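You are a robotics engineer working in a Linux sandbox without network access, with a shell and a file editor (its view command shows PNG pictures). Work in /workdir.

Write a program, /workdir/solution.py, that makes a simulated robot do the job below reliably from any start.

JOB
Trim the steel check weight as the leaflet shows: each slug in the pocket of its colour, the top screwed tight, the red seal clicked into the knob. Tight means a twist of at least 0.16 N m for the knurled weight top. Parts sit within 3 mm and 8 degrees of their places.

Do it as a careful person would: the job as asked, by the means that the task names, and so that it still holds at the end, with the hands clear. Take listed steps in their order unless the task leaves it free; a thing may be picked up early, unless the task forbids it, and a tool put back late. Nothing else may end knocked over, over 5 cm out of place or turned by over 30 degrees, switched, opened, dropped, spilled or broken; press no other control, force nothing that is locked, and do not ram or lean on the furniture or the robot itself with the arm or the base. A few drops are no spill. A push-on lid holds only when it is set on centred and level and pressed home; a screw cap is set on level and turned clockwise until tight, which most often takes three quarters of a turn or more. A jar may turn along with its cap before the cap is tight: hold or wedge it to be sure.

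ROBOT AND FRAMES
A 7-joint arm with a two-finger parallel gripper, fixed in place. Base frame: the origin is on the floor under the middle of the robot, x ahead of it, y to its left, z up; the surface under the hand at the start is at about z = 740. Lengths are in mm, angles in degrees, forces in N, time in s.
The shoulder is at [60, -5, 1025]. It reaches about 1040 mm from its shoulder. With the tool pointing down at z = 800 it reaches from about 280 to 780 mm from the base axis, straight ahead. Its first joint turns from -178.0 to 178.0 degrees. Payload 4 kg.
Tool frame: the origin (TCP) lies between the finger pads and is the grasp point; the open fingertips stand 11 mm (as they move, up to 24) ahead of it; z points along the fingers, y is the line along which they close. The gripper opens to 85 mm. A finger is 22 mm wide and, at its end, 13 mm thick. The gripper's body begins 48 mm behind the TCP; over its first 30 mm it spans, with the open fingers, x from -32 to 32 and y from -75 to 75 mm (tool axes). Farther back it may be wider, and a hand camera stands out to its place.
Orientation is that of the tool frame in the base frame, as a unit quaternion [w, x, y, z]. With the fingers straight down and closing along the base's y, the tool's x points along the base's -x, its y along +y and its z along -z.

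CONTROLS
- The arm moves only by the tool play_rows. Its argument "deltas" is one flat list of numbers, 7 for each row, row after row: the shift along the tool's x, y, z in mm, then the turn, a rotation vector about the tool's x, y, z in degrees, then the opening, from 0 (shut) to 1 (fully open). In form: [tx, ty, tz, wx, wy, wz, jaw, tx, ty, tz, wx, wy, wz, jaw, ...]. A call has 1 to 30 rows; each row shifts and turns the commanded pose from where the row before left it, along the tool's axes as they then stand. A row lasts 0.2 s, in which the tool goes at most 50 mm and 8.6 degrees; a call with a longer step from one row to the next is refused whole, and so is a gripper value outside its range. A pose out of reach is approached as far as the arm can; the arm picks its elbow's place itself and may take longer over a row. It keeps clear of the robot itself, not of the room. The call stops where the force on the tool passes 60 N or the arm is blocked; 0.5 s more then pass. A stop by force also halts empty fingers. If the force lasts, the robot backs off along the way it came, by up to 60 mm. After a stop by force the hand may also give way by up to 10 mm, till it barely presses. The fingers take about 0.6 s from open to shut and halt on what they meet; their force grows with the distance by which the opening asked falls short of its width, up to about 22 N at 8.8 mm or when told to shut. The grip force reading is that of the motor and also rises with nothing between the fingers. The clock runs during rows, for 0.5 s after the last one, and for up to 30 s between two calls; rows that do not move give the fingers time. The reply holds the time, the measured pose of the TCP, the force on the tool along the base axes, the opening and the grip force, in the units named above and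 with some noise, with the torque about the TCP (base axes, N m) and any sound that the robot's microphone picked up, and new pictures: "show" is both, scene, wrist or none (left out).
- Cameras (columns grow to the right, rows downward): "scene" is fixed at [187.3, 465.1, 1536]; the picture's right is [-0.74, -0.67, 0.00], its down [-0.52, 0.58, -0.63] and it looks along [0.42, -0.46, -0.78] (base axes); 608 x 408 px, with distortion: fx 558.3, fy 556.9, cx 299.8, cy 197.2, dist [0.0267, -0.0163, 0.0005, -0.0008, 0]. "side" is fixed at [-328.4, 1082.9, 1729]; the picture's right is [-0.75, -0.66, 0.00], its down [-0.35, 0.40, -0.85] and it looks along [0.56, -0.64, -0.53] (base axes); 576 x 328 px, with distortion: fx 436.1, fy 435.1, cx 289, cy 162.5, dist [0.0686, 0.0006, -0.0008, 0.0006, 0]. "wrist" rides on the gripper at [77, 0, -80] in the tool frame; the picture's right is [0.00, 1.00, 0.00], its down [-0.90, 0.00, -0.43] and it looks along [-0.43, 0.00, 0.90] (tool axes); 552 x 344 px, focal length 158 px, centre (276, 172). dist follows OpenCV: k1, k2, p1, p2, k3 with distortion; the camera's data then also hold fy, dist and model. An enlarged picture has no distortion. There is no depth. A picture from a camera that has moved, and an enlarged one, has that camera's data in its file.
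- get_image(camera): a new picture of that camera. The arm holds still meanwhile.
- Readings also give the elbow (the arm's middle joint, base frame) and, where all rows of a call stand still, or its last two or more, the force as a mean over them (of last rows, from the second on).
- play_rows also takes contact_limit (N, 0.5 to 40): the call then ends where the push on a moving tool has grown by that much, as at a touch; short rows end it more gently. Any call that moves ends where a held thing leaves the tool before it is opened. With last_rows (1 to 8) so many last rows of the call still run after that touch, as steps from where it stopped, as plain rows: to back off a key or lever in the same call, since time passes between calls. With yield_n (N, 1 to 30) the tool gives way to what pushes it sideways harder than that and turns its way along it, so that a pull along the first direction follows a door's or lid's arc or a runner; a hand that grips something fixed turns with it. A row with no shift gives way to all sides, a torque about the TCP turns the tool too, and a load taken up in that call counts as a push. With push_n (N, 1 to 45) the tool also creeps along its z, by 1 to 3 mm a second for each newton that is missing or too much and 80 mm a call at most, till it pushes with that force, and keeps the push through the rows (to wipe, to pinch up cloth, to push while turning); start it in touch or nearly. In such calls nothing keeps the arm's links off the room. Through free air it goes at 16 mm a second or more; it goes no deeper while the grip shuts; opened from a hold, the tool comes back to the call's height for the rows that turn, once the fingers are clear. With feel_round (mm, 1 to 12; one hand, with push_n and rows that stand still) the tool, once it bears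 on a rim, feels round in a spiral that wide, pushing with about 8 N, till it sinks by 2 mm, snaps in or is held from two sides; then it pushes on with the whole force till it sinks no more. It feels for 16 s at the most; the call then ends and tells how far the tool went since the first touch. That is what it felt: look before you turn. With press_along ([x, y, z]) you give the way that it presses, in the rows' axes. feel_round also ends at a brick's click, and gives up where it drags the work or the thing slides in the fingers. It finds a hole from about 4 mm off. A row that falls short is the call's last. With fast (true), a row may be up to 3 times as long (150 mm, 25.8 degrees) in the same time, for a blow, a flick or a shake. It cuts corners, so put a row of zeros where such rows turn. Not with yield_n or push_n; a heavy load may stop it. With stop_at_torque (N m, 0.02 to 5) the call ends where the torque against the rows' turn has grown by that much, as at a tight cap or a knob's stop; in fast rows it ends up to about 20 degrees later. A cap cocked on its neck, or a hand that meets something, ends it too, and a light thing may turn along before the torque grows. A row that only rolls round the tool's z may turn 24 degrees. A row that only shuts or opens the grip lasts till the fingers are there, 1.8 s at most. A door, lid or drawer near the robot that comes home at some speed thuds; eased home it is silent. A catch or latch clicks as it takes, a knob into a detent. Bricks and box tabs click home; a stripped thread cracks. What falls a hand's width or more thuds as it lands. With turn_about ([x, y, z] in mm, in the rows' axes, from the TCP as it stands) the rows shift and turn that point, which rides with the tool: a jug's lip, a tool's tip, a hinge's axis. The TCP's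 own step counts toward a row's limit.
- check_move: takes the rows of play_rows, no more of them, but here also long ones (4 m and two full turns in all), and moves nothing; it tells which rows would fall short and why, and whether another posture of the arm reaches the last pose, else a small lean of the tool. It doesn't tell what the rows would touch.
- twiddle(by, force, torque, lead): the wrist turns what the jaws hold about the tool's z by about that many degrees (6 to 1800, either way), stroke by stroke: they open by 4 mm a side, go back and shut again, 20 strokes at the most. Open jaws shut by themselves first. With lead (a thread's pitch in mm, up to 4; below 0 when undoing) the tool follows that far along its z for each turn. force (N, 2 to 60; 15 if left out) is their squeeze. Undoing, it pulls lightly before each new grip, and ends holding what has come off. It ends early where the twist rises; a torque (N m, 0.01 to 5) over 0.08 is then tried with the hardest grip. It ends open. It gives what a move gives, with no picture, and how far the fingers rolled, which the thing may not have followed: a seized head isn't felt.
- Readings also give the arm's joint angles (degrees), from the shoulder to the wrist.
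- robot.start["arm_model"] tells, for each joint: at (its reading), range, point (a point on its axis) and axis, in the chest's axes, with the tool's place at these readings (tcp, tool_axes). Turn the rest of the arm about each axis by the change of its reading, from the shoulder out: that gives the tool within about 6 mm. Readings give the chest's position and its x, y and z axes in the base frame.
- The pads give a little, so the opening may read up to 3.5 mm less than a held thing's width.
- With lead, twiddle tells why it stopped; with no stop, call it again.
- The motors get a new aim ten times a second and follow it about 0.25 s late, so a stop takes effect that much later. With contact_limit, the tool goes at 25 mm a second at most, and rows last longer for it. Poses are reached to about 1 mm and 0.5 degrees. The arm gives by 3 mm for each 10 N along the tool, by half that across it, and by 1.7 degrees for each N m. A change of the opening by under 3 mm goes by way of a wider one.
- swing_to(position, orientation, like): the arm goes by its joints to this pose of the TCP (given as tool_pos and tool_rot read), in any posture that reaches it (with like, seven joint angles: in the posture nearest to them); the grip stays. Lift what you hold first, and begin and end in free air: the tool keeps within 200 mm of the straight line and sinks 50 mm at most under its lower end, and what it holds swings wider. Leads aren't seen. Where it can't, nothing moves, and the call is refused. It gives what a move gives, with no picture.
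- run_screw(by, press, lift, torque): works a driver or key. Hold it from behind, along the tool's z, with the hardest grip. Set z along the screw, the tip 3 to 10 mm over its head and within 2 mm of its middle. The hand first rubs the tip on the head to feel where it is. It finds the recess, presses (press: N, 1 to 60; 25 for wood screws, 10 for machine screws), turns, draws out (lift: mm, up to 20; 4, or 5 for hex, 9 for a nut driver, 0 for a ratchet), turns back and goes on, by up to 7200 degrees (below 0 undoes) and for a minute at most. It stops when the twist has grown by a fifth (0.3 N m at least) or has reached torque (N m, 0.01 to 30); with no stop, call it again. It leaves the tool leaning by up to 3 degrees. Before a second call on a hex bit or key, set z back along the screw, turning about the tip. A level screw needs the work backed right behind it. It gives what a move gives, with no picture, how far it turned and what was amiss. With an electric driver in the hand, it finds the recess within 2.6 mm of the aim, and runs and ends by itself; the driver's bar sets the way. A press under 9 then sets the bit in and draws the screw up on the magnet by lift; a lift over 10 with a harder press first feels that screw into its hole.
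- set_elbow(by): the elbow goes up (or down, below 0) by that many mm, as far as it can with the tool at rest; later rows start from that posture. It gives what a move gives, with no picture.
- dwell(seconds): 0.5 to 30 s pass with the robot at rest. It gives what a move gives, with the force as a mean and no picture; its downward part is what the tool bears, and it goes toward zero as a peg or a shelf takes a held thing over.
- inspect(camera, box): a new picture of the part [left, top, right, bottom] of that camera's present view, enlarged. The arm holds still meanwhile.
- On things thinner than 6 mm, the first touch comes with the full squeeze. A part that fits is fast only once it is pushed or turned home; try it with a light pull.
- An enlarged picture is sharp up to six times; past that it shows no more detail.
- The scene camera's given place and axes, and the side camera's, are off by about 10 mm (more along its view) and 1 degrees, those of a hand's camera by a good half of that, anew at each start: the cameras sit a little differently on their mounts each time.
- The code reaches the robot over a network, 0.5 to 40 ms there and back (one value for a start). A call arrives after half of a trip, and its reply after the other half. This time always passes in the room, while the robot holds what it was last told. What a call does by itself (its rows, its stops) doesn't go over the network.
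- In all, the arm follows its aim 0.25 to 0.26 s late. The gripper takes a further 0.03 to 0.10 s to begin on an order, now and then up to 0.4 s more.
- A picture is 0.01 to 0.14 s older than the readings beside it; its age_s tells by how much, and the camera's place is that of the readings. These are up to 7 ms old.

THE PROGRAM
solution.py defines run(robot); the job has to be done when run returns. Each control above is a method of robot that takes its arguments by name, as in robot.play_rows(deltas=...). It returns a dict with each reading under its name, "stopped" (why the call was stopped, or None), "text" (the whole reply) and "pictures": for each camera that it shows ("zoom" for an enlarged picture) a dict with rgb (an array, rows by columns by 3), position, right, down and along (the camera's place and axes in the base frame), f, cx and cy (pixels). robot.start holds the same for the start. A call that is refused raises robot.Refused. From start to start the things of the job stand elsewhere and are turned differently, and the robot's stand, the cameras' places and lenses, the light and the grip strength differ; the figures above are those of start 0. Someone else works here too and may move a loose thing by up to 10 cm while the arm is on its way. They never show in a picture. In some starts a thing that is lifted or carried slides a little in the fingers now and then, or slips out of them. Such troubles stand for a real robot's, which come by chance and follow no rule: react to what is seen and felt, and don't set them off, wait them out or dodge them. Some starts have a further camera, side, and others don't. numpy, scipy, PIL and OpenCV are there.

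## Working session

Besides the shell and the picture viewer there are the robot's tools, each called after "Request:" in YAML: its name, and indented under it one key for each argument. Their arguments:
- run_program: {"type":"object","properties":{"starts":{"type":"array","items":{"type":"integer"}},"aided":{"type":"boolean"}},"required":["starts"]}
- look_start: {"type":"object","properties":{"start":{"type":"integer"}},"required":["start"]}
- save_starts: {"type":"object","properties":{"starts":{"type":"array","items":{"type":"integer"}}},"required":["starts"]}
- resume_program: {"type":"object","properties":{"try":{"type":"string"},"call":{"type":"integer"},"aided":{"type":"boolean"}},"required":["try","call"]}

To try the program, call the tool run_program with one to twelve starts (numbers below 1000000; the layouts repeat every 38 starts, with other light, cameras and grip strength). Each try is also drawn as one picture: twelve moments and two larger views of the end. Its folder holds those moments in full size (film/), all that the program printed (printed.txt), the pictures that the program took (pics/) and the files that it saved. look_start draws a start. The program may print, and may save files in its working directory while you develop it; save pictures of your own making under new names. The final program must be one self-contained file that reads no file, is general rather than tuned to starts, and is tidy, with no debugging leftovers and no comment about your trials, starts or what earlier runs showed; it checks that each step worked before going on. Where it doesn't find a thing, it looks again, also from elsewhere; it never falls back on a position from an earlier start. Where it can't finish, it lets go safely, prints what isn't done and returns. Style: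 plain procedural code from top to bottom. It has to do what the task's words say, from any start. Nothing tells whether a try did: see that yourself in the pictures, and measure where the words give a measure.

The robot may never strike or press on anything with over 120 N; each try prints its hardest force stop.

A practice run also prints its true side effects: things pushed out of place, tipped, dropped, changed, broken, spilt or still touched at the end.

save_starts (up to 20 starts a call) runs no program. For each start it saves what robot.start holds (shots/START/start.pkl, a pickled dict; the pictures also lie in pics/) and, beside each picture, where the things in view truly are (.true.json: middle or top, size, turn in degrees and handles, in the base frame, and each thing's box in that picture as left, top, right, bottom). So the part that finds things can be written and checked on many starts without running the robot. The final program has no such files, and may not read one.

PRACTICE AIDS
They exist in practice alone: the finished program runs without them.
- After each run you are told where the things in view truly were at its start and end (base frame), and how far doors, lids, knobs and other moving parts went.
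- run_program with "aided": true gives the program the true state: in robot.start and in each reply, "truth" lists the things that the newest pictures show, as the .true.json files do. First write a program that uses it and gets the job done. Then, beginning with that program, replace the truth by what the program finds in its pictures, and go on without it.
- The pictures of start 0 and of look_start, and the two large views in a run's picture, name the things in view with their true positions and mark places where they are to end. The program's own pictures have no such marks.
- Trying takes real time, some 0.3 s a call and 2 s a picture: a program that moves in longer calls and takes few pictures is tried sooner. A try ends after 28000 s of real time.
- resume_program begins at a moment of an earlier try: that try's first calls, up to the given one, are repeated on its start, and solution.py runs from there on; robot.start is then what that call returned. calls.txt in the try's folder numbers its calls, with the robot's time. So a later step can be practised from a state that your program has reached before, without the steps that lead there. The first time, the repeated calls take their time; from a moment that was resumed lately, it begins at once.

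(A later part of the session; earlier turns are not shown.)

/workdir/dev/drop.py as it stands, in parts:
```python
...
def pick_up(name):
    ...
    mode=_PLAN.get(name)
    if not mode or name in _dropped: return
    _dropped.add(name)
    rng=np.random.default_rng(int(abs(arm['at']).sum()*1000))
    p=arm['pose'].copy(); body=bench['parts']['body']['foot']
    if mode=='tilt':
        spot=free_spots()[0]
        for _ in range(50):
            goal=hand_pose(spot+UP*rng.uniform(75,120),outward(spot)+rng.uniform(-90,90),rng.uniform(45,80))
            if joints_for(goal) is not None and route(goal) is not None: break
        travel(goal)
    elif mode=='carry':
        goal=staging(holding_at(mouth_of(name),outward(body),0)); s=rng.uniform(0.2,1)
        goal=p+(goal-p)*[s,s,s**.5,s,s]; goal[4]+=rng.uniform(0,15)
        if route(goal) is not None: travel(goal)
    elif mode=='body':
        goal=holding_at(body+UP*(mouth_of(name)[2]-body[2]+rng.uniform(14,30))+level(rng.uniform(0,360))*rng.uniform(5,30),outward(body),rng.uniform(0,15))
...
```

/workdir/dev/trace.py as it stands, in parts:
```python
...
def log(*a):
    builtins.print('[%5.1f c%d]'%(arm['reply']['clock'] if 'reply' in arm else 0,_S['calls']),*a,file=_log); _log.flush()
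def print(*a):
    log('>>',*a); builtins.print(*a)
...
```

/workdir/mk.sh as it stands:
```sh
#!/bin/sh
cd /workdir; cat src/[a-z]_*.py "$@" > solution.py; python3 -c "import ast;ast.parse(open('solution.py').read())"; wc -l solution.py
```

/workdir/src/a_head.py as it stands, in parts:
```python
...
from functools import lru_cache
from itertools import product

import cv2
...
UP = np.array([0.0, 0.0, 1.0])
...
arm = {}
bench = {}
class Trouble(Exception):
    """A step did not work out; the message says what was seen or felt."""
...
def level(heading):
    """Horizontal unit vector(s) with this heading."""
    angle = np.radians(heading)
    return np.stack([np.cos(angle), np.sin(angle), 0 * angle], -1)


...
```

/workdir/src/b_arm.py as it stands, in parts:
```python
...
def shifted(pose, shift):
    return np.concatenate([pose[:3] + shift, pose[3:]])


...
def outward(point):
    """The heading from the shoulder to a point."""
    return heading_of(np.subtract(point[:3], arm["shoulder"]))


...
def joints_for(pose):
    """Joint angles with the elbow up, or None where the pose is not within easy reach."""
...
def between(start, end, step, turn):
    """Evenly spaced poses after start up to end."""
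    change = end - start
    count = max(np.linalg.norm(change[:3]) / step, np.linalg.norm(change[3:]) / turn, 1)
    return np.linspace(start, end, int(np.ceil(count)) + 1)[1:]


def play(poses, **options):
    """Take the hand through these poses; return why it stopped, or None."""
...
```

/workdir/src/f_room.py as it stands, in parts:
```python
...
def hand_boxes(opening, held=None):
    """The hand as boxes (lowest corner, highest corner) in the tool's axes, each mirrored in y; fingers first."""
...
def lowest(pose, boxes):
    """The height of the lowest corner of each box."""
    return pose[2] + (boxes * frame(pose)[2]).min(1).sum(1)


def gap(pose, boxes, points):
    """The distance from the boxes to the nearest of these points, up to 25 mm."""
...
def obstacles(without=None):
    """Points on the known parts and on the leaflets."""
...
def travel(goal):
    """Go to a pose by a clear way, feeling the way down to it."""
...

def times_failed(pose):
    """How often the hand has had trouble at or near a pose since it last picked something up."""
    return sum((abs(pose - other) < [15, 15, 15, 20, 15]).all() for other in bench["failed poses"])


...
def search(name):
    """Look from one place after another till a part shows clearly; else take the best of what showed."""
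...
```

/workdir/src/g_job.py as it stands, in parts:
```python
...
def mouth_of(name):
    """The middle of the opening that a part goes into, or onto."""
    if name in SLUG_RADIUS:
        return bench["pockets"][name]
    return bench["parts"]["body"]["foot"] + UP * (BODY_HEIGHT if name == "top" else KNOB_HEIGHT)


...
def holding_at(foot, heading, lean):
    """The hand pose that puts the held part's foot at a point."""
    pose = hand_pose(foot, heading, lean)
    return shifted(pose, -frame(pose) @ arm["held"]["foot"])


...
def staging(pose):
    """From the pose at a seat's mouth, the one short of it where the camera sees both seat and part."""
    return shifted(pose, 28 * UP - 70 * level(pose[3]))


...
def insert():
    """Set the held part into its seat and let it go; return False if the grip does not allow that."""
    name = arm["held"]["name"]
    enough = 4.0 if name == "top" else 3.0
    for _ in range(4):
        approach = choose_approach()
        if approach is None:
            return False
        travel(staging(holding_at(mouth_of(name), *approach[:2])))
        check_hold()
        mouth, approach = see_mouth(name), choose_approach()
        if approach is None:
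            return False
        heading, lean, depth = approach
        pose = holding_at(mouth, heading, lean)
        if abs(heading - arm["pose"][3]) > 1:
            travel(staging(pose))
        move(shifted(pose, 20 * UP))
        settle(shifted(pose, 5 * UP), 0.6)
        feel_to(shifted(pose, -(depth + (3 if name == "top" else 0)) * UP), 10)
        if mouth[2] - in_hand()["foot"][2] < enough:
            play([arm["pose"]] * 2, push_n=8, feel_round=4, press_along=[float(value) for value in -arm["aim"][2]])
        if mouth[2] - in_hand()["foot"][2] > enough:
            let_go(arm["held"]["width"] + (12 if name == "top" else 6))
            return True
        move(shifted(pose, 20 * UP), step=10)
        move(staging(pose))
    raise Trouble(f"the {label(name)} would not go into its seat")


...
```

Request:
run_program:
  starts: [64,65,66,67,68,69,70,71,72,73,74,75]
  aided: true

```text
start 64: the program ran to its end; ended at 426 s after 342 calls; force stops 0; side effects: none; picture: runs/033_start64/film.png
truly, at the start (base frame, mm): red tipped slug middle [582.0, 233.0, 754.0], turned 155.0 degrees; blue tipped slug middle [654.0, 133.0, 754.0], turned -162.0 degrees; green tipped slug middle [601.0, 19.0, 754.0], turned 112.0 degrees; yellow tipped slug middle [471.0, 153.0, 754.0], turned 107.0 degrees; knurled weight top middle [592.0, -127.0, 768.0], turned 163.0 degrees; red seal middle [690.0, 21.0, 748.0], turned 91.0 degrees
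truly, at the end (base frame, mm): red tipped slug middle [598.0, 152.0, 834.0], turned -144.0 degrees; blue tipped slug middle [598.0, 127.0, 834.0], turned 150.0 degrees; green tipped slug middle [572.0, 127.0, 834.0], turned 155.0 degrees; yellow tipped slug middle [572.0, 153.0, 834.0], turned 113.0 degrees; knurled weight top middle [585.0, 140.0, 852.0], turned -168.0 degrees; red seal middle [585.0, 140.0, 882.0], turned 108.0 degrees; check weight body middle [585.0, 140.0, 788.0], turned -90.0 degrees; slug holder middle [595.0, 290.0, 747.0], turned -90.0 degrees; check weight leaflet middle [851.0, 92.0, 873.0], turned -93.0 degrees
Trying the red slug again: the fingers shut to 0 mm at the red slug
The top was screwed on by 3.0 turns, to 0.36 N m.
Done: the slugs are in their pockets, the top is tight and the seal has clicked in.

start 65: the program ran to its end; ended at 443 s after 344 calls; force stops 0; side effects: none; picture: runs/033_start65/film.png
truly, at the start (base frame, mm): red tipped slug middle [661.0, 164.0, 754.0], turned 36.0 degrees; blue tipped slug middle [510.0, 220.0, 754.0], turned -85.0 degrees; green tipped slug middle [524.0, 350.0, 754.0], turned 73.0 degrees; yellow tipped slug middle [612.0, 184.0, 754.0], turned 30.0 degrees; knurled weight top middle [555.0, -102.0, 768.0], turned -1.0 degrees; red seal middle [528.0, 30.0, 748.0], turned 67.0 degrees; pan carrier middle [475.0, 505.0, 748.0], turned -85.0 degrees; slug holder middle [545.0, 290.0, 747.0], turned -90.0 degrees
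truly, at the end (base frame, mm): red tipped slug middle [548.0, 152.0, 834.0], turned 8.0 degrees; blue tipped slug middle [547.0, 127.0, 834.0], turned -20.0 degrees; green tipped slug middle [522.0, 127.0, 834.0], turned -3.0 degrees; yellow tipped slug middle [522.0, 153.0, 834.0], turned 20.0 degrees; knurled weight top middle [535.0, 140.0, 852.0], turned 30.0 degrees; red seal middle [535.0, 140.0, 882.0], turned 145.0 degrees; check weight body middle [535.0, 140.0, 788.0], turned -90.0 degrees; slug holder middle [545.0, 290.0, 747.0], turned -90.0 degrees; check weight leaflet middle [800.0, 124.0, 873.0], turned -88.0 degrees
The top was screwed on by 3.0 turns, to 0.47 N m.
Done: the slugs are in their pockets, the top is tight and the seal has clicked in.

start 66: the program ran to its end; ended at 439 s after 342 calls; force stops 0; side effects: none; picture: runs/033_start66/film.png
truly, at the start (base frame, mm): red tipped slug middle [557.0, 131.0, 754.0], turned 105.0 degrees; blue tipped slug middle [605.0, 426.0, 754.0], turned 84.0 degrees; green tipped slug middle [509.0, 268.0, 754.0], turned 63.0 degrees; yellow tipped slug middle [749.0, 196.0, 754.0], turned -156.0 degrees; knurled weight top middle [520.0, 51.0, 768.0], turned -26.0 degrees; red seal middle [620.0, 270.0, 748.0], turned 170.0 degrees; red plug middle [265.0, -320.0, 747.0], turned 90.0 degrees
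truly, at the end (base frame, mm): red tipped slug middle [648.0, 202.0, 834.0], turned 108.0 degrees; blue tipped slug middle [648.0, 177.0, 834.0], turned 62.0 degrees; green tipped slug middle [622.0, 177.0, 834.0], turned 50.0 degrees; yellow tipped slug middle [622.0, 203.0, 834.0], turned 176.0 degrees; knurled weight top middle [635.0, 190.0, 852.0], turned -8.0 degrees; red seal middle [635.0, 190.0, 882.0], turned 139.0 degrees; check weight body middle [635.0, 190.0, 788.0], turned -90.0 degrees; slug holder middle [645.0, 340.0, 747.0], turned -90.0 degrees; check weight leaflet middle [914.0, 158.0, 873.0], turned -88.0 degrees
Trying the yellow slug again: the yellow slug has left the fingers
The top was screwed on by 3.0 turns, to 0.31 N m.
Done: the slugs are in their pockets, the top is tight and the seal has clicked in.

start 67: the program ran to its end; ended at 537 s after 375 calls; force stops 0; side effects: none; picture: runs/033_start67/film.png
truly, at the start (base frame, mm): red tipped slug middle [143.0, -581.0, 754.0], turned 114.0 degrees; blue tipped slug middle [-86.0, -687.0, 754.0], turned -138.0 degrees; green tipped slug middle [237.0, -554.0, 754.0], turned 39.0 degrees; yellow tipped slug middle [117.0, -826.0, 754.0], turned 162.0 degrees; knurled weight top middle [0.0, -653.0, 768.0], turned 174.0 degrees; red seal middle [223.0, -707.0, 748.0], turned -123.0 degrees; red plug middle [-370.0, -315.0, 747.0], turned 0.0 degrees
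truly, at the end (base frame, mm): red tipped slug middle [152.0, -698.0, 834.0], turned 133.0 degrees; blue tipped slug middle [127.0, -697.0, 834.0], turned -116.0 degrees; green tipped slug middle [128.0, -672.0, 834.0], turned 29.0 degrees; yellow tipped slug middle [153.0, -672.0, 834.0], turned 120.0 degrees; knurled weight top middle [140.0, -685.0, 852.0], turned -180.0 degrees; red seal middle [140.0, -685.0, 883.0], turned -56.0 degrees; check weight body middle [140.0, -685.0, 788.0], turned 180.0 degrees; slug holder middle [290.0, -695.0, 747.0], turned 180.0 degrees; check weight leaflet middle [123.0, -970.0, 873.0], turned 178.0 degrees
Trying the red slug again: the red slug has left the fingers
The top was screwed on by 3.0 turns, to 0.33 N m.
Done: the slugs are in their pockets, the top is tight and the seal has clicked in.

start 68: the program ran to its end; ended at 1456 s after 1587 calls; force stops 0; side effects: trim top on the floor; trim top was dropped, not set down; picture: runs/033_start68/film.png
truly, at the start (base frame, mm): red tipped slug middle [624.0, 110.0, 754.0], turned 117.0 degrees; blue tipped slug middle [640.0, 228.0, 754.0], turned 66.0 degrees; green tipped slug middle [609.0, 160.0, 754.0], turned -16.0 degrees; yellow tipped slug middle [826.0, 139.0, 754.0], turned -113.0 degrees; knurled weight top middle [762.0, 5.0, 768.0], turned -145.0 degrees; red seal middle [686.0, 278.0, 748.0], turned -139.0 degrees; red plug middle [365.0, -320.0, 747.0], turned 90.0 degrees
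truly, at the end (base frame, mm): red tipped slug middle [747.0, 202.0, 834.0], turned 116.0 degrees; blue tipped slug middle [748.0, 178.0, 834.0], turned 71.0 degrees; green tipped slug middle [722.0, 178.0, 834.0], turned -15.0 degrees; yellow tipped slug middle [723.0, 203.0, 834.0], turned -45.0 degrees; knurled weight top middle [445.0, 53.0, 31.0], turned 87.0 degrees; red seal middle [686.0, 278.0, 748.0], turned -139.0 degrees; check weight body middle [735.0, 190.0, 788.0], turned -90.0 degrees; slug holder middle [745.0, 340.0, 747.0], turned -90.0 degrees; check weight leaflet middle [1004.0, 151.0, 873.0], turned -92.0 degrees
Trying the top again: the top has left the fingers
Trying the top again: the fingers have no room or reach for the top
Trying the top again: the fingers have no room or reach for the top
Trying the top again: the fingers have no room or reach for the top
Trying the top again: the fingers have no room or reach for the top
Trying the top again: the fingers have no room or reach for the top
Trying the top again: the fingers have no room or reach for the top
Trying the top again: the fingers have no room or reach for the top
Trying the top again: the fingers have no room or reach for the top
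Trying the top again: the fingers have no room or reach for the top
Trying the top again: the fingers have no room or reach for the top
Trying the top again: the fingers have no room or reach for the top
Trying the top again: the fingers have no room or reach for the top
Trying the top again: the fingers have no room or reach for the top
Trying the top again: the fingers have no room or reach for the top
Trying the top again: the fingers have no room or reach for the top
Trying the top again: the fingers have no room or reach for the top
Trying the top again: the fingers have no room or reach for the top
Trying the top again: the fingers have no room or reach for the top
Trying the top again: the fingers have no room or reach for the top
Stopped: the top could not be fitted
Not done: top, seal

start 69: the program ran to its end; ended at 525 s after 395 calls; force stops 0; side effects: none; picture: runs/033_start69/film.png
truly, at the start (base frame, mm): red tipped slug middle [185.0, 558.0, 754.0], turned -88.0 degrees; blue tipped slug middle [270.0, 473.0, 754.0], turned -117.0 degrees; green tipped slug middle [312.0, 437.0, 754.0], turned 78.0 degrees; yellow tipped slug middle [242.0, 822.0, 754.0], turned 167.0 degrees; knurled weight top middle [435.0, 507.0, 768.0], turned 175.0 degrees; red seal middle [430.0, 640.0, 748.0], turned -80.0 degrees; check weight body middle [315.0, 583.0, 788.0], turned -45.0 degrees; slug holder middle [216.0, 697.0, 747.0], turned -45.0 degrees
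truly, at the end (base frame, mm): red tipped slug middle [314.0, 601.0, 834.0], turned -102.0 degrees; blue tipped slug middle [333.0, 583.0, 834.0], turned -100.0 degrees; green tipped slug middle [315.0, 566.0, 834.0], turned 101.0 degrees; yellow tipped slug middle [297.0, 583.0, 834.0], turned -172.0 degrees; knurled weight top middle [315.0, 583.0, 852.0], turned -179.0 degrees; red seal middle [315.0, 583.0, 882.0], turned -73.0 degrees; check weight body middle [315.0, 583.0, 788.0], turned -45.0 degrees; slug holder middle [216.0, 697.0, 747.0], turned -45.0 degrees; check weight leaflet middle [516.0, 777.0, 873.0], turned -44.0 degrees
Trying the green slug again: the fingers shut to 0 mm at the green slug
Trying the green slug again: the green slug has left the fingers
The top was screwed on by 3.0 turns, to 0.38 N m.
Done: the slugs are in their pockets, the top is tight and the seal has clicked in.

start 70: the program ran to its end; ended at 458 s after 338 calls; force stops 0; side effects: none; picture: runs/033_start70/film.png
truly, at the start (base frame, mm): red tipped slug middle [699.0, 278.0, 754.0], turned 9.0 degrees; blue tipped slug middle [737.0, 68.0, 754.0], turned -180.0 degrees; green tipped slug middle [581.0, 150.0, 754.0], turned 72.0 degrees; yellow tipped slug middle [583.0, 94.0, 754.0], turned -66.0 degrees; knurled weight top middle [592.0, 17.0, 768.0], turned -18.0 degrees; red seal middle [531.0, 139.0, 748.0], turned 38.0 degrees; red plug middle [315.0, -320.0, 747.0], turned 90.0 degrees
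truly, at the end (base frame, mm): red tipped slug middle [698.0, 203.0, 834.0], turned -48.0 degrees; blue tipped slug middle [698.0, 177.0, 834.0], turned -164.0 degrees; green tipped slug middle [673.0, 178.0, 834.0], turned -9.0 degrees; yellow tipped slug middle [673.0, 203.0, 834.0], turned -63.0 degrees; knurled weight top middle [685.0, 190.0, 852.0], turned -1.0 degrees; red seal middle [685.0, 190.0, 883.0], turned 55.0 degrees; check weight body middle [685.0, 190.0, 788.0], turned -90.0 degrees; check weight leaflet middle [929.0, 159.0, 873.0], turned -90.0 degrees; slug holder middle [695.0, 340.0, 747.0], turned -90.0 degrees
Trying the green slug again: the green slug has left the fingers
The top was screwed on by 3.0 turns, to 0.50 N m.
Done: the slugs are in their pockets, the top is tight and the seal has clicked in.

start 71: the program ran to its end; ended at 386 s after 302 calls; force stops 0; side effects: none; picture: runs/033_start71/film.png
truly, at the start (base frame, mm): red tipped slug middle [336.0, 389.0, 754.0], turned -126.0 degrees; blue tipped slug middle [283.0, 425.0, 754.0], turned 29.0 degrees; green tipped slug middle [341.0, 574.0, 754.0], turned 70.0 degrees; yellow tipped slug middle [410.0, 401.0, 754.0], turned -79.0 degrees; knurled weight top middle [531.0, 428.0, 768.0], turned -83.0 degrees; red seal middle [279.0, 558.0, 748.0], turned 25.0 degrees; slug holder middle [210.0, 495.0, 747.0], turned 0.0 degrees; check weight body middle [360.0, 485.0, 788.0], turned 0.0 degrees; pan carrier middle [-5.0, 425.0, 748.0], turned 5.0 degrees
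truly, at the end (base frame, mm): red tipped slug middle [347.0, 497.0, 834.0], turned -127.0 degrees; blue tipped slug middle [372.0, 498.0, 834.0], turned 30.0 degrees; green tipped slug middle [373.0, 473.0, 834.0], turned 35.0 degrees; yellow tipped slug middle [348.0, 472.0, 834.0], turned 29.0 degrees; knurled weight top middle [360.0, 485.0, 852.0], turned -70.0 degrees; red seal middle [360.0, 485.0, 882.0], turned -22.0 degrees; check weight body middle [360.0, 485.0, 788.0], turned 0.0 degrees; slug holder middle [210.0, 495.0, 747.0], turned 0.0 degrees; check weight leaflet middle [342.0, 775.0, 873.0], turned 0.0 degrees
The top was screwed on by 3.0 turns, to 0.50 N m.
Done: the slugs are in their pockets, the top is tight and the seal has clicked in.

start 72: the program ran to its end; ended at 784 s after 582 calls; force stops 0; side effects: none; picture: runs/033_start72/film.png
truly, at the start (base frame, mm): red tipped slug middle [530.0, 104.0, 754.0], turned 130.0 degrees; blue tipped slug middle [560.0, 186.0, 754.0], turned 5.0 degrees; green tipped slug middle [761.0, 190.0, 754.0], turned -96.0 degrees; yellow tipped slug middle [544.0, -68.0, 754.0], turned -153.0 degrees; knurled weight top middle [752.0, 74.0, 768.0], turned -90.0 degrees; red seal middle [629.0, -36.0, 748.0], turned -47.0 degrees; check weight body middle [635.0, 90.0, 788.0], turned -90.0 degrees; slug holder middle [645.0, 240.0, 747.0], turned -90.0 degrees
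truly, at the end (base frame, mm): red tipped slug middle [648.0, 102.0, 834.0], turned 125.0 degrees; blue tipped slug middle [648.0, 78.0, 834.0], turned 14.0 degrees; green tipped slug middle [623.0, 77.0, 834.0], turned 50.0 degrees; yellow tipped slug middle [622.0, 103.0, 834.0], turned -97.0 degrees; knurled weight top middle [635.0, 90.0, 852.0], turned -80.0 degrees; red seal middle [635.0, 90.0, 882.0], turned -68.0 degrees; check weight body middle [635.0, 90.0, 788.0], turned -90.0 degrees; slug holder middle [645.0, 240.0, 747.0], turned -90.0 degrees; check weight leaflet middle [920.0, 78.0, 873.0], turned -90.0 degrees
Trying the green slug again: the green slug has left the fingers
Trying the green slug again: the green slug has left the fingers
Trying the green slug again: the fingers shut to 0 mm at the green slug
Trying the green slug again: the green slug has left the fingers
Trying the green slug again: the green slug has left the fingers
Trying the green slug again: the green slug has left the fingers
Trying the green slug again: the green slug has left the fingers
The top was screwed on by 3.0 turns, to 0.39 N m.
Done: the slugs are in their pockets, the top is tight and the seal has clicked in.

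start 73: the program ran to its end; ended at 408 s after 309 calls; force stops 0; side effects: none; picture: runs/033_start73/film.png
truly, at the start (base frame, mm): red tipped slug middle [323.0, 363.0, 754.0], turned 120.0 degrees; blue tipped slug middle [382.0, 208.0, 754.0], turned -139.0 degrees; green tipped slug middle [598.0, 278.0, 754.0], turned 155.0 degrees; yellow tipped slug middle [410.0, 233.0, 754.0], turned -45.0 degrees; knurled weight top middle [614.0, 148.0, 768.0], turned 131.0 degrees; red seal middle [515.0, 348.0, 748.0], turned 157.0 degrees; check weight body middle [527.0, 230.0, 788.0], turned -45.0 degrees
truly, at the end (base frame, mm): red tipped slug middle [527.0, 247.0, 834.0], turned 89.0 degrees; blue tipped slug middle [545.0, 229.0, 834.0], turned -144.0 degrees; green tipped slug middle [527.0, 212.0, 834.0], turned 159.0 degrees; yellow tipped slug middle [509.0, 229.0, 834.0], turned -54.0 degrees; knurled weight top middle [527.0, 230.0, 852.0], turned 145.0 degrees; red seal middle [527.0, 230.0, 882.0], turned 138.0 degrees; check weight body middle [527.0, 230.0, 788.0], turned -45.0 degrees; slug holder middle [428.0, 343.0, 747.0], turned -45.0 degrees; check weight leaflet middle [738.0, 427.0, 873.0], turned -45.0 degrees
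Trying the top again: the top has left the fingers
The top was screwed on by 3.0 turns, to 0.60 N m.
Done: the slugs are in their pockets, the top is tight and the seal has clicked in.

start 74: the program ran to its end; ended at 507 s after 385 calls; force stops 0; side effects: none; picture: runs/033_start74/film.png
truly, at the start (base frame, mm): red tipped slug middle [109.0, -574.0, 754.0], turned 64.0 degrees; blue tipped slug middle [448.0, -580.0, 754.0], turned -84.0 degrees; green tipped slug middle [277.0, -581.0, 754.0], turned -117.0 degrees; yellow tipped slug middle [123.0, -507.0, 754.0], turned -75.0 degrees; knurled weight top middle [38.0, -672.0, 768.0], turned 48.0 degrees; red seal middle [158.0, -742.0, 748.0], turned -76.0 degrees; check weight body middle [190.0, -635.0, 788.0], turned 180.0 degrees
truly, at the end (base frame, mm): red tipped slug middle [203.0, -648.0, 834.0], turned 46.0 degrees; blue tipped slug middle [177.0, -647.0, 834.0], turned -108.0 degrees; green tipped slug middle [177.0, -623.0, 834.0], turned -102.0 degrees; yellow tipped slug middle [203.0, -623.0, 834.0], turned -67.0 degrees; knurled weight top middle [190.0, -635.0, 852.0], turned 59.0 degrees; red seal middle [190.0, -635.0, 882.0], turned -49.0 degrees; check weight body middle [190.0, -635.0, 788.0], turned 180.0 degrees; slug holder middle [340.0, -645.0, 747.0], turned 180.0 degrees; check weight leaflet middle [190.0, -901.0, 873.0], turned 177.0 degrees
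Trying the green slug again: the green slug has left the fingers
The top was screwed on by 3.0 turns, to 0.31 N m.
Done: the slugs are in their pockets, the top is tight and the seal has clicked in.

start 75: the program ran to its end; ended at 402 s after 315 calls; force stops 0; side effects: none; picture: runs/033_start75/film.png
truly, at the start (base frame, mm): red tipped slug middle [620.0, -312.0, 754.0], turned -4.0 degrees; blue tipped slug middle [436.0, -176.0, 754.0], turned 97.0 degrees; green tipped slug middle [553.0, -342.0, 754.0], turned -113.0 degrees; yellow tipped slug middle [387.0, -301.0, 754.0], turned -12.0 degrees; knurled weight top middle [432.0, -383.0, 768.0], turned 133.0 degrees; red seal middle [479.0, -146.0, 748.0], turned 14.0 degrees; check weight body middle [477.0, -279.0, 788.0], turned -135.0 degrees; power bank middle [371.0, -654.0, 748.0], turned -123.0 degrees
truly, at the end (base frame, mm): red tipped slug middle [495.0, -279.0, 834.0], turned -23.0 degrees; blue tipped slug middle [478.0, -297.0, 834.0], turned 90.0 degrees; green tipped slug middle [460.0, -279.0, 834.0], turned -117.0 degrees; yellow tipped slug middle [478.0, -261.0, 834.0], turned -81.0 degrees; knurled weight top middle [477.0, -279.0, 852.0], turned 158.0 degrees; red seal middle [477.0, -279.0, 883.0], turned -21.0 degrees; check weight body middle [477.0, -279.0, 788.0], turned -135.0 degrees; slug holder middle [591.0, -180.0, 747.0], turned -135.0 degrees; check weight leaflet middle [632.0, -506.0, 873.0], turned -137.0 degrees
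The top was screwed on by 3.0 turns, to 0.31 N m.
Done: the slugs are in their pockets, the top is tight and the seal has clicked in.
```

```bash
cd /workdir && grep -B14 -A14 "top has left" runs/033_start68/log.txt | cut -c1-190; grep -n "stop:\|picked\|>>\|set down\|hold" runs/033_start72/log.txt | cut -c1-170 | head -50
```

```text
[161.2 c127]   feel False [-0.4  2.2 -0.2]
[163.9 c129] picked yellow [829.4 139.7 819.4 -30.   15. ] held [-12.7  -0.   42.3] w 11.2 cpu 3.0
[163.9 c129]   approach [37.1 15.   8.5]
[168.7 c132]   hold [-13.    0.   44.6] 14.3 yellow mid [666.4 161.2 876.8] ax [-0.01, -0.01, 1.0] q 0.00 n0 err [-0.6  0.2 -2.2] tilt 0
[168.7 c133]   mouth [-0.06, 0.03, 0.0]
[168.7 c133]   approach [37.1 14.3 10.5]
[173.3 c136]   feel False [-0.8 -1.   0.1] foot [ -0.7  -0.9 -10.4]
[178.8 c141]   proud yellow -1.0
[182.1 c144]   see top mid [762.5   6.4 768.2] ax [0.0, 0.0, 1.0] q 0.86 n2 err [0.5 1.4 0.2] tilt 0
[183.3 c146]   see top mid [762.3   6.3 768.2] ax [0.0, 0.0, 1.0] q 0.87 n2 err [0.3 1.3 0.2] tilt 0
[188.0 c149]   feel False [ 0.7  0.5 -0.1]
[190.7 c151] picked top [760.4   7.  840.6  -0.    5. ] held [-5.  -0.  65.6] w 35.4 cpu 0.9
[190.7 c151]   approach [15.8  5.   7. ]
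[190.7 c152]    stop:  thud [668.4, 170.7, 940.5] [0.3, 0.0, -0.3] [0.01, -0.01, -0.03]
[194.6 c152] >> Trying the top again: the top has left the fingers
[194.6 c153]    stop:  thud [668.5, 170.5, 940.6] [-0.2, 0.0, -0.2] [-0.01, 0.05, -0.04]
[198.5 c156]   proud top None
[201.5 c164]   see seal mid [687.1 278.8 748.7] ax [0.0, 0.0, 1.0] q 0.78 n2 err [1.1 0.8 0.7] tilt 0
[201.5 c164]   see top mid [ 923.4 -105.6  768.2] ax [0.0, 0.0, -1.0] q 0.51 n1 err [ 561.4 -129.6  737.2] tilt 125
[207.2 c172]   see seal mid [687.  278.9 748.7] ax [0.0, 0.0, 1.0] q 0.81 n3 err [1.  0.9 0.7] tilt 0
[207.2 c172]   see top mid [898.1 -87.  768.2] ax [0.0, 0.0, -1.0] q 0.58 n1 err [ 453.1 -140.   737.2] tilt 125
[213.8 c180]   see seal mid [686.3 278.6 748.7] ax [0.0, 0.0, 1.0] q 0.71 n4 err [0.3 0.6 0.7] tilt 0
[213.8 c180]   see top mid [ 941.  -141.8  771. ] ax [0.45, -0.68, -0.57] q 0.40 n1 err [ 496.  -194.8  740. ] tilt 125
[213.8 c180]   cpu 4.3
[221.7 c188]   see seal mid [686.6 278.5 748.7] ax [0.0, 0.0, 1.0] q 0.86 n5 err [0.6 0.5 0.7] tilt 0
[221.7 c188]   see top mid [ 906.1 -110.5  768.2] ax [0.0, 0.0, -1.0] q 0.41 n1 err [ 461.1 -163.5  737.2] tilt 125
[228.3 c196]   see seal mid [687.  279.  748.7] ax [0.0, 0.0, 1.0] q 0.80 n6 err [1.  1.  0.7] tilt 0
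[238.3 c204]   see top mid [ 950. -149.  771.] ax [0.38, -0.72, -0.57] q 0.39 n2 err [ 505. -202.  740.] tilt 125
[244.3 c212]   see seal mid [687.3 279.2 748.7] ax [0.0, 0.0, 1.0] q 0.58 n7 err [1.3 1.2 0.7] tilt 0
12:[ 57.5 c51] picked red [529.8 106.4 818.5  15.    0. ] held [-0.6 -0.  44.3] w 18.8 cpu 4.4
14:[ 61.4 c54]   hold [-0.6 -0.  44.3] -0.0 red mid [580.2  90.9 879.1] ax [-0.0, -0.0, 1.0] q 0.00 n0 err [ 0.2 -0.1  0.1] tilt 1
22:[ 85.2 c75] picked green [759.6 189.9 816.6  60.    5. ] held [-2.7 -0.  41.9] w 15.9 cpu 0.9
24:[ 85.2 c76]    stop: row 10: the held thing left the tool; t thud [716.8, 169.4, 915.5] [1.0, 0.2, 0.3] [0.01, 0.09, 0.02]
25:[ 90.0 c77] >> Trying the green slug again: the green slug has left the fingers
37:[131.9 c106] picked green [720.7 185.6 802.7 -25.4   0. ] held [-29.4   0.   20. ] w 15.9 cpu 10.0
39:[131.9 c107]    stop: row 25: the held thing left the tool; t None [585.0, -169.5, 904.2] [0.7, 0.5, -0.3] [0.02, -0.01, 0.02]
40:[144.0 c108] >> Trying the green slug again: the green slug has left the fingers
53:[183.5 c138] >> Trying the green slug again: the fingers shut to 0 mm at the green slug
66:[220.1 c166] picked green [ 530.2 -242.6  799.7 -147.9   50. ] held [10.6  0.  37.3] w 16.0 cpu 3.8
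68:[228.4 c169]    stop: row 15: the force on the tool changed b None [569.6, -239.4, 776.1] [0.1, 0.5, 0.5] [0.04, 0.02, 0.0]
70:[235.1 c171] set down [ 594.5 -222.6  809.9   33.6  -39.9] cpu 0.6
74:[247.2 c180] picked green [ 556.7 -250.   817.6  -30.     0. ] held [-0.8 -0.  42.1] w 15.3 cpu 1.1
76:[247.2 c181]    stop: row 7: the held thing left the tool; th None [556.6, -171.1, 850.5] [1.7, 1.7, 0.3] [-0.24, 0.1, -0.01]
77:[251.6 c182] >> Trying the green slug again: the green slug has left the fingers
90:[287.1 c211] >> Trying the green slug again: the green slug has left the fingers
103:[326.7 c241] picked green [ 548.4 -222.1  798.9  -91.4   60. ] held [ 5.8 -0.  40. ] w 16.4 cpu 2.8
105:[326.7 c242]    stop:  thud [593.0, 31.0, 901.4] [-0.5, 0.5, -0.2] [0.01, 0.02, 0.01]
106:[333.2 c243]    stop: row 2: the held thing left the tool; th None [593.0, 30.9, 901.6] [0.4, -0.8, 0.2] [0.0, 0.0, 0.0]
107:[335.9 c244] >> Trying the green slug again: the green slug has left the fingers
124:[372.0 c273] picked green [612.6 -14.5 803.7 -47.2 -30. ] held [-15.6   0.   33.2] w 15.9 cpu 4.6
126:[379.3 c276]    stop: row 15: the force on the tool changed b None [578.5, -161.8, 770.9] [0.7, -0.4, -0.1] [0.01, 0.0, 0.01]
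128:[385.8 c278] set down [ 550.8 -189.5  793.7   44.6   59.8] cpu 0.9
132:[399.7 c288] picked green [ 594.1 -146.5  818.9  -15.     0. ] held [-0.4 -0.  44.1] w 13.0 cpu 1.3
134:[399.7 c289]    stop: row 1: the held thing left the tool; th None [594.7, -146.6, 819.3] [-0.8, -0.1, 1.8] [-0.02, 0.01, -0.03]
135:[402.6 c290] >> Trying the green slug again: the green slug has left the fingers
147:[442.8 c321] picked green [ 584.3 -196.3  798.3   78.9   60. ] held [ 6.2 -0.  40.4] w 16.4 cpu 4.0
149:[448.2 c324]   hold [ 6.2 -0.  40.4] -29.8 green mid [585.9  19.6 877.5] ax [0.0, 0.0, 1.0] q 0.00 n0 err [-0.1  0.6  0.5] tilt 1
158:[476.1 c347] picked blue [559.9 186.5 817.    0.    0. ] held [-0.2  0.  42.3] w 13.6 cpu 1.8
160:[480.0 c350]   hold [-0.2  0.  42.3] -0.1 blue mid [577.9  67.2 879.6] ax [0.0, 0.0, 1.0] q 0.00 n0 err [-0.1  0.2 -0.4] tilt 1
168:[503.2 c371] picked yellow [543.2 -67.5 818.7 -45.    0. ] held [ 0.8 -0.  43.4] w 11.2 cpu 1.0
170:[507.5 c374]   hold [ 0.8 -0.  43.4] -0.1 yellow mid [553.   90.4 876.9] ax [0.0, 0.0, 1.0] q 0.00 n0 err [ 0.  -0.6 -0.1] tilt 0
180:[539.5 c400] picked top [751.8  74.1 841.2  -0.    0. ] held [ 1.3 -0.  65.8] w 35.9 cpu 1.1
182:[544.4 c403]   hold [ 1.3 -0.  65.2] -0.1 top mid [565.8  80.7 893. ] ax [0.0, -0.0, 1.0] q 0.00 n0 err [ 0.8 -0.3  1. ] tilt 0
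188:[630.9 c446]    stop: row 23: the torque grew by the amount a None [635.0, 89.6, 890.2] [-0.1, -0.5, 1.1] [-0.04, -0.04, -0.26]
190:[737.5 c548]    stop: row 7: the force on the tool changed by None [635.6, 90.2, 904.2] [-0.6, 0.5, -0.1] [0.01, 0.0, -0.02]
193:[740.7 c549] >> The top was screwed on by 3.0 turns, to 0.39 N m.
197:[756.4 c560] picked seal [630.1 -35.9 808.9  30.    0. ] held [-0.3  0.  34.7] w 15.9 cpu 1.3
199:[760.6 c563]   hold [-0.3  0.  34.7] -0.0 seal mid [564.8  76.8 916.1] ax [-0.0, -0.01, 1.0] q 0.00 n0 err [ 0.8 -0.2  0.1] tilt 1
204:[775.4 c578]    stop:  snap [635.8, 90.1, 914.0] [-5.4, -2.2, 17.0] [-0.06, 0.14, 0.0]
209:[779.1 c579] >> Done: the slugs are in their pockets, the top is tight and the seal has clicked in.
```

View /workdir/runs/033_start68/film.png

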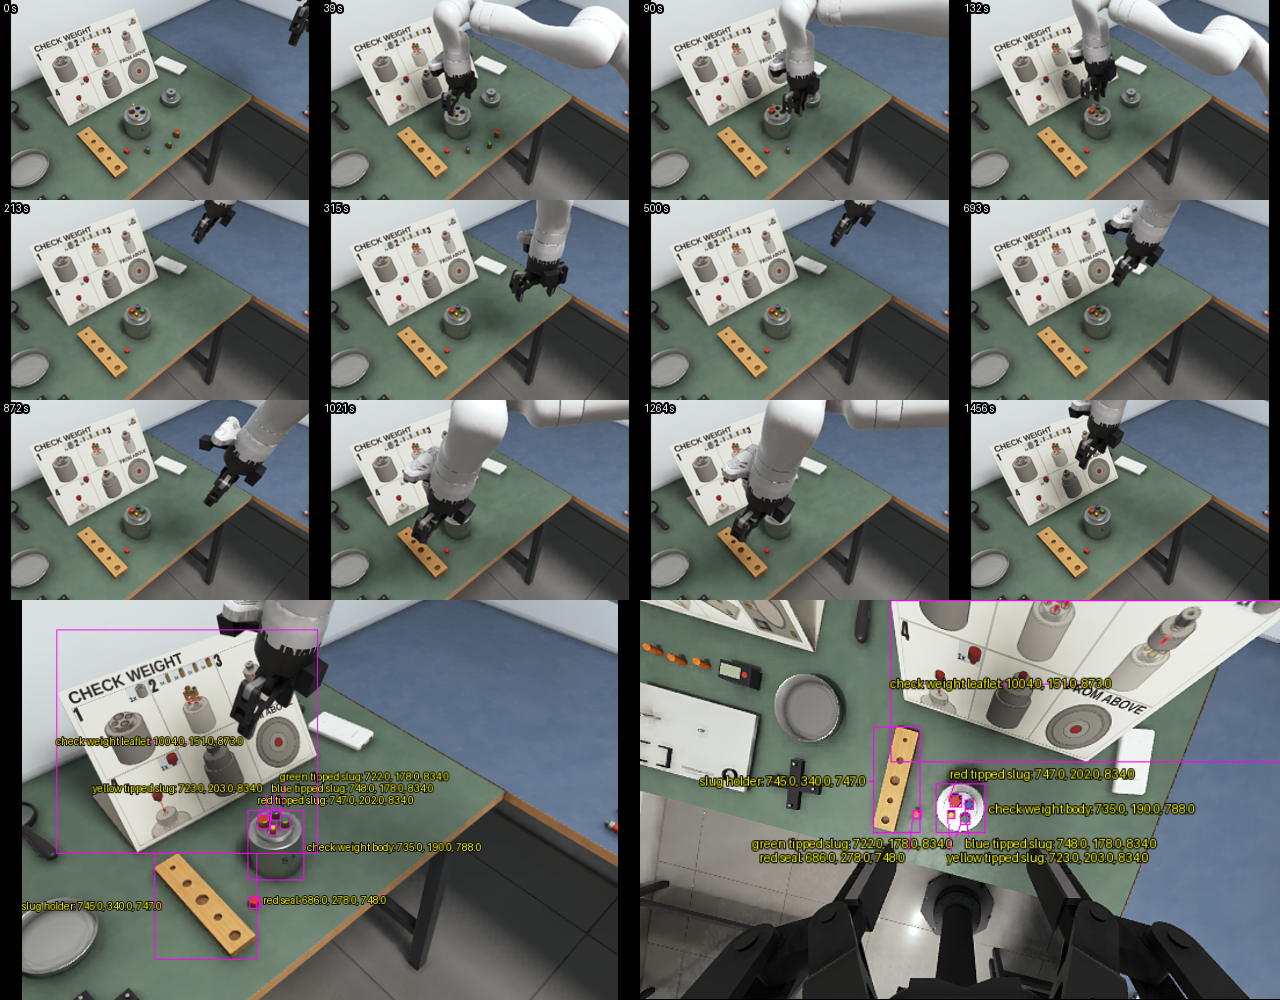

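```bash
cd /workdir && cat > t.py <<'E'
import re,glob,numpy as np
rows=[]
for d in sorted(glob.glob('runs/0*_start*')):
    try: L=open(d+'/log.txt').read().split('\n')
    except: continue
    if any('DROPPED' in l for l in L): continue
    for i,l in enumerate(L):
        m=re.search(r'Trying the (\w+).* has left the fingers',l)
        if not m: continue
        name=m.group(1); prev=L[max(i-4,0):i]
        st=[re.search(r'\[(-?[\d.]+), (-?[\d.]+), (-?[\d.]+)\]',p) for p in prev if 'stop:' in p]
        at=np.array(st[0].groups(),float) if st and st[0] else None
        src=[p for p in L[:i] if 'see %s mid'%name in p][-1]
        nxt=[p for p in L[i:] if 'see %s mid'%name in p and 'err' in p]
        def true(p):
            a=re.search(r'mid \[([^\]]*)\].*err \[([^\]]*)\] tilt (\d+)',p); return np.array(a.group(1).split(),float)-np.array(a.group(2).split(),float),a.group(3)
        try: s,_=true(src); e,t=true(nxt[0])
        except Exception: continue
        if at is None: at=np.array([*s[:2],800])
        rows.append((at[2],d[5:],name,np.hypot(*(at-s)[:2]),np.hypot(*(e-at)[:2]),t,e[2]))
for r in sorted(rows): print('z %.0f %s %s carried %.0f  landed %.0f away tilt %s z %.0f'%r)
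E
python3 t.py
```

```text
z 781 020_start26 seal carried 1  landed 5 away tilt 180 z 748
z 800 015_start2 blue carried 0  landed 1 away tilt 90 z 747
z 800 015_start2 blue carried 0  landed 26 away tilt 90 z 747
z 800 018_start25 blue carried 0  landed 2 away tilt 90 z 747
z 800 018_start25 blue carried 0  landed 11 away tilt 180 z 754
z 800 020_start7 red carried 0  landed 25 away tilt 90 z 750
z 800 023_start19 green carried 0  landed 24 away tilt 90 z 748
z 800 023_start2 blue carried 0  landed 20 away tilt 90 z 747
z 800 023_start8 red carried 0  landed 8 away tilt 0 z 754
z 800 028_start22 green carried 0  landed 28 away tilt 90 z 748
z 800 031_start41 blue carried 0  landed 14 away tilt 90 z 747
z 800 031_start41 blue carried 0  landed 18 away tilt 90 z 747
z 800 031_start48 blue carried 0  landed 21 away tilt 90 z 747
z 800 031_start50 green carried 0  landed 3 away tilt 0 z 754
z 800 033_start66 yellow carried 0  landed 0 away tilt 0 z 754
z 800 033_start67 red carried 0  landed 42 away tilt 90 z 750
z 800 033_start72 green carried 0  landed 29 away tilt 90 z 748
z 800 033_start74 green carried 0  landed 23 away tilt 90 z 748
z 805 020_start25 blue carried 19  landed 5 away tilt 90 z 747
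z 805 020_start26 seal carried 3  landed 35 away tilt 55 z 747
z 806 020_start26 seal carried 1  landed 1 away tilt 180 z 748
z 818 033_start69 green carried 2  landed 18 away tilt 90 z 748
z 819 033_start72 green carried 1  landed 27 away tilt 90 z 748
z 820 018_start25 blue carried 20  landed 9 away tilt 90 z 747
z 838 023_start25 blue carried 151  landed 136 away tilt 90 z 747
z 840 032_start60 top carried 1  landed 22 away tilt 0 z 768
z 850 033_start72 green carried 77  landed 104 away tilt 90 z 748
z 876 020_start2 seal carried 60  landed 122 away tilt 91 z 748
z 882 020_start2 seal carried 131  landed 116 away tilt 91 z 748
z 885 020_start26 seal carried 61  landed 58 away tilt 180 z 748
z 888 028_start29 blue carried 156  landed 70 away tilt 0 z 810
z 893 017_start7 red carried 7  landed 19 away tilt 90 z 750
z 894 031_start41 red carried 3  landed 124 away tilt 90 z 750
z 896 031_start48 yellow carried 225  landed 92 away tilt 0 z 769
z 898 018_start26 red carried 45  landed 45 away tilt 0 z 754
z 899 031_start43 red carried 68  landed 114 away tilt 0 z 754
z 901 031_start48 blue carried 239  landed 113 away tilt 90 z 747
z 901 033_start72 green carried 281  landed 35 away tilt 90 z 748
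z 903 031_start49 red carried 258  landed 56 away tilt 90 z 750
z 903 028_start22 green carried 3  landed 33 away tilt 90 z 748
z 904 033_start72 green carried 382  landed 43 away tilt 90 z 748
z 906 018_start2 red carried 56  landed 122 away tilt 90 z 750
z 908 033_start70 green carried 27  landed 108 away tilt 90 z 748
z 908 032_start61 yellow carried 198  landed 1 away tilt 0 z 754
z 916 033_start72 green carried 49  landed 26 away tilt 90 z 748
z 918 018_start2 blue carried 15  landed 24 away tilt 90 z 747
z 936 031_start41 top carried 1  landed 2 away tilt 0 z 768
z 940 033_start68 top carried 190  landed 340 away tilt 125 z 31
z 942 033_start73 top carried 0  landed 21 away tilt 0 z 768
```

```bash
cd /workdir && cat > t2.py <<'E'
from dev.ed import *
sub('a','from itertools import product\n','from itertools import product, takewhile\n')
sub('f','''def times_failed(pose):''','''def carry_low(goal):
    """Take the held part towards a goal just above the table, as far as the way is clear."""
    boxes, points = hand_boxes(arm["held"]["width"], arm["held"]), obstacles()
    start = shifted(arm["pose"], 8 * UP)

    def clear(pose):
        return (joints_for(pose) is not None and gap(pose, boxes, points) > 18
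                and lowest(pose, boxes).min() > bench["table"] + 35)

    stopped = play(list(takewhile(clear, [start, *between(start, np.array([*goal[:2], start[2], *goal[3:]]), 16, 8)])))
    if stopped:
        raise Trouble(stopped)


def times_failed(pose):''')
sub('g','''    """From the pose at a seat's mouth, the one short of it where the camera sees both seat and part."""
    return shifted(pose, 28 * UP - 70 * level(pose[3]))
''','''    """From the pose at a seat's mouth, the one to look from: for a small part, where its seat shows too."""
    return shifted(pose, 28 * UP - (0 if arm["held"]["name"] == "top" else 70) * level(pose[3]))
''')
sub('g','''        travel(staging(holding_at(mouth_of(name), *approach[:2])))
''','''        pose = holding_at(mouth_of(name), *approach[:2])
        if name == "top":  # it is heavy, and it rolls far if it falls from high up
            carry_low(pose)
        travel(staging(pose))
''')
E
python3 t2.py; cat > t3.py <<'E'
import re
s=open('dev/drop.py').read()
s=re.sub(r'_PLAN=.*',"_PLAN={'top':'tilt'}",s,1)
s=s.replace("rng.uniform(75,120),outward(spot)+rng.uniform(-90,90),rng.uniform(45,80))","rng.uniform(62,85),outward(spot)+rng.uniform(-90,90),rng.uniform(55,85))")
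open('dev/drop.py','w').write(s)
E
python3 t3.py; ./mk.sh dev/trace.py dev/drop.py
```

```text
1639 solution.py/workdir/t3.py:3: DeprecationWarning: 'count' is passed as positional argument
  s=re.sub(r'_PLAN=.*',"_PLAN={'top':'tilt'}",s,1)
```

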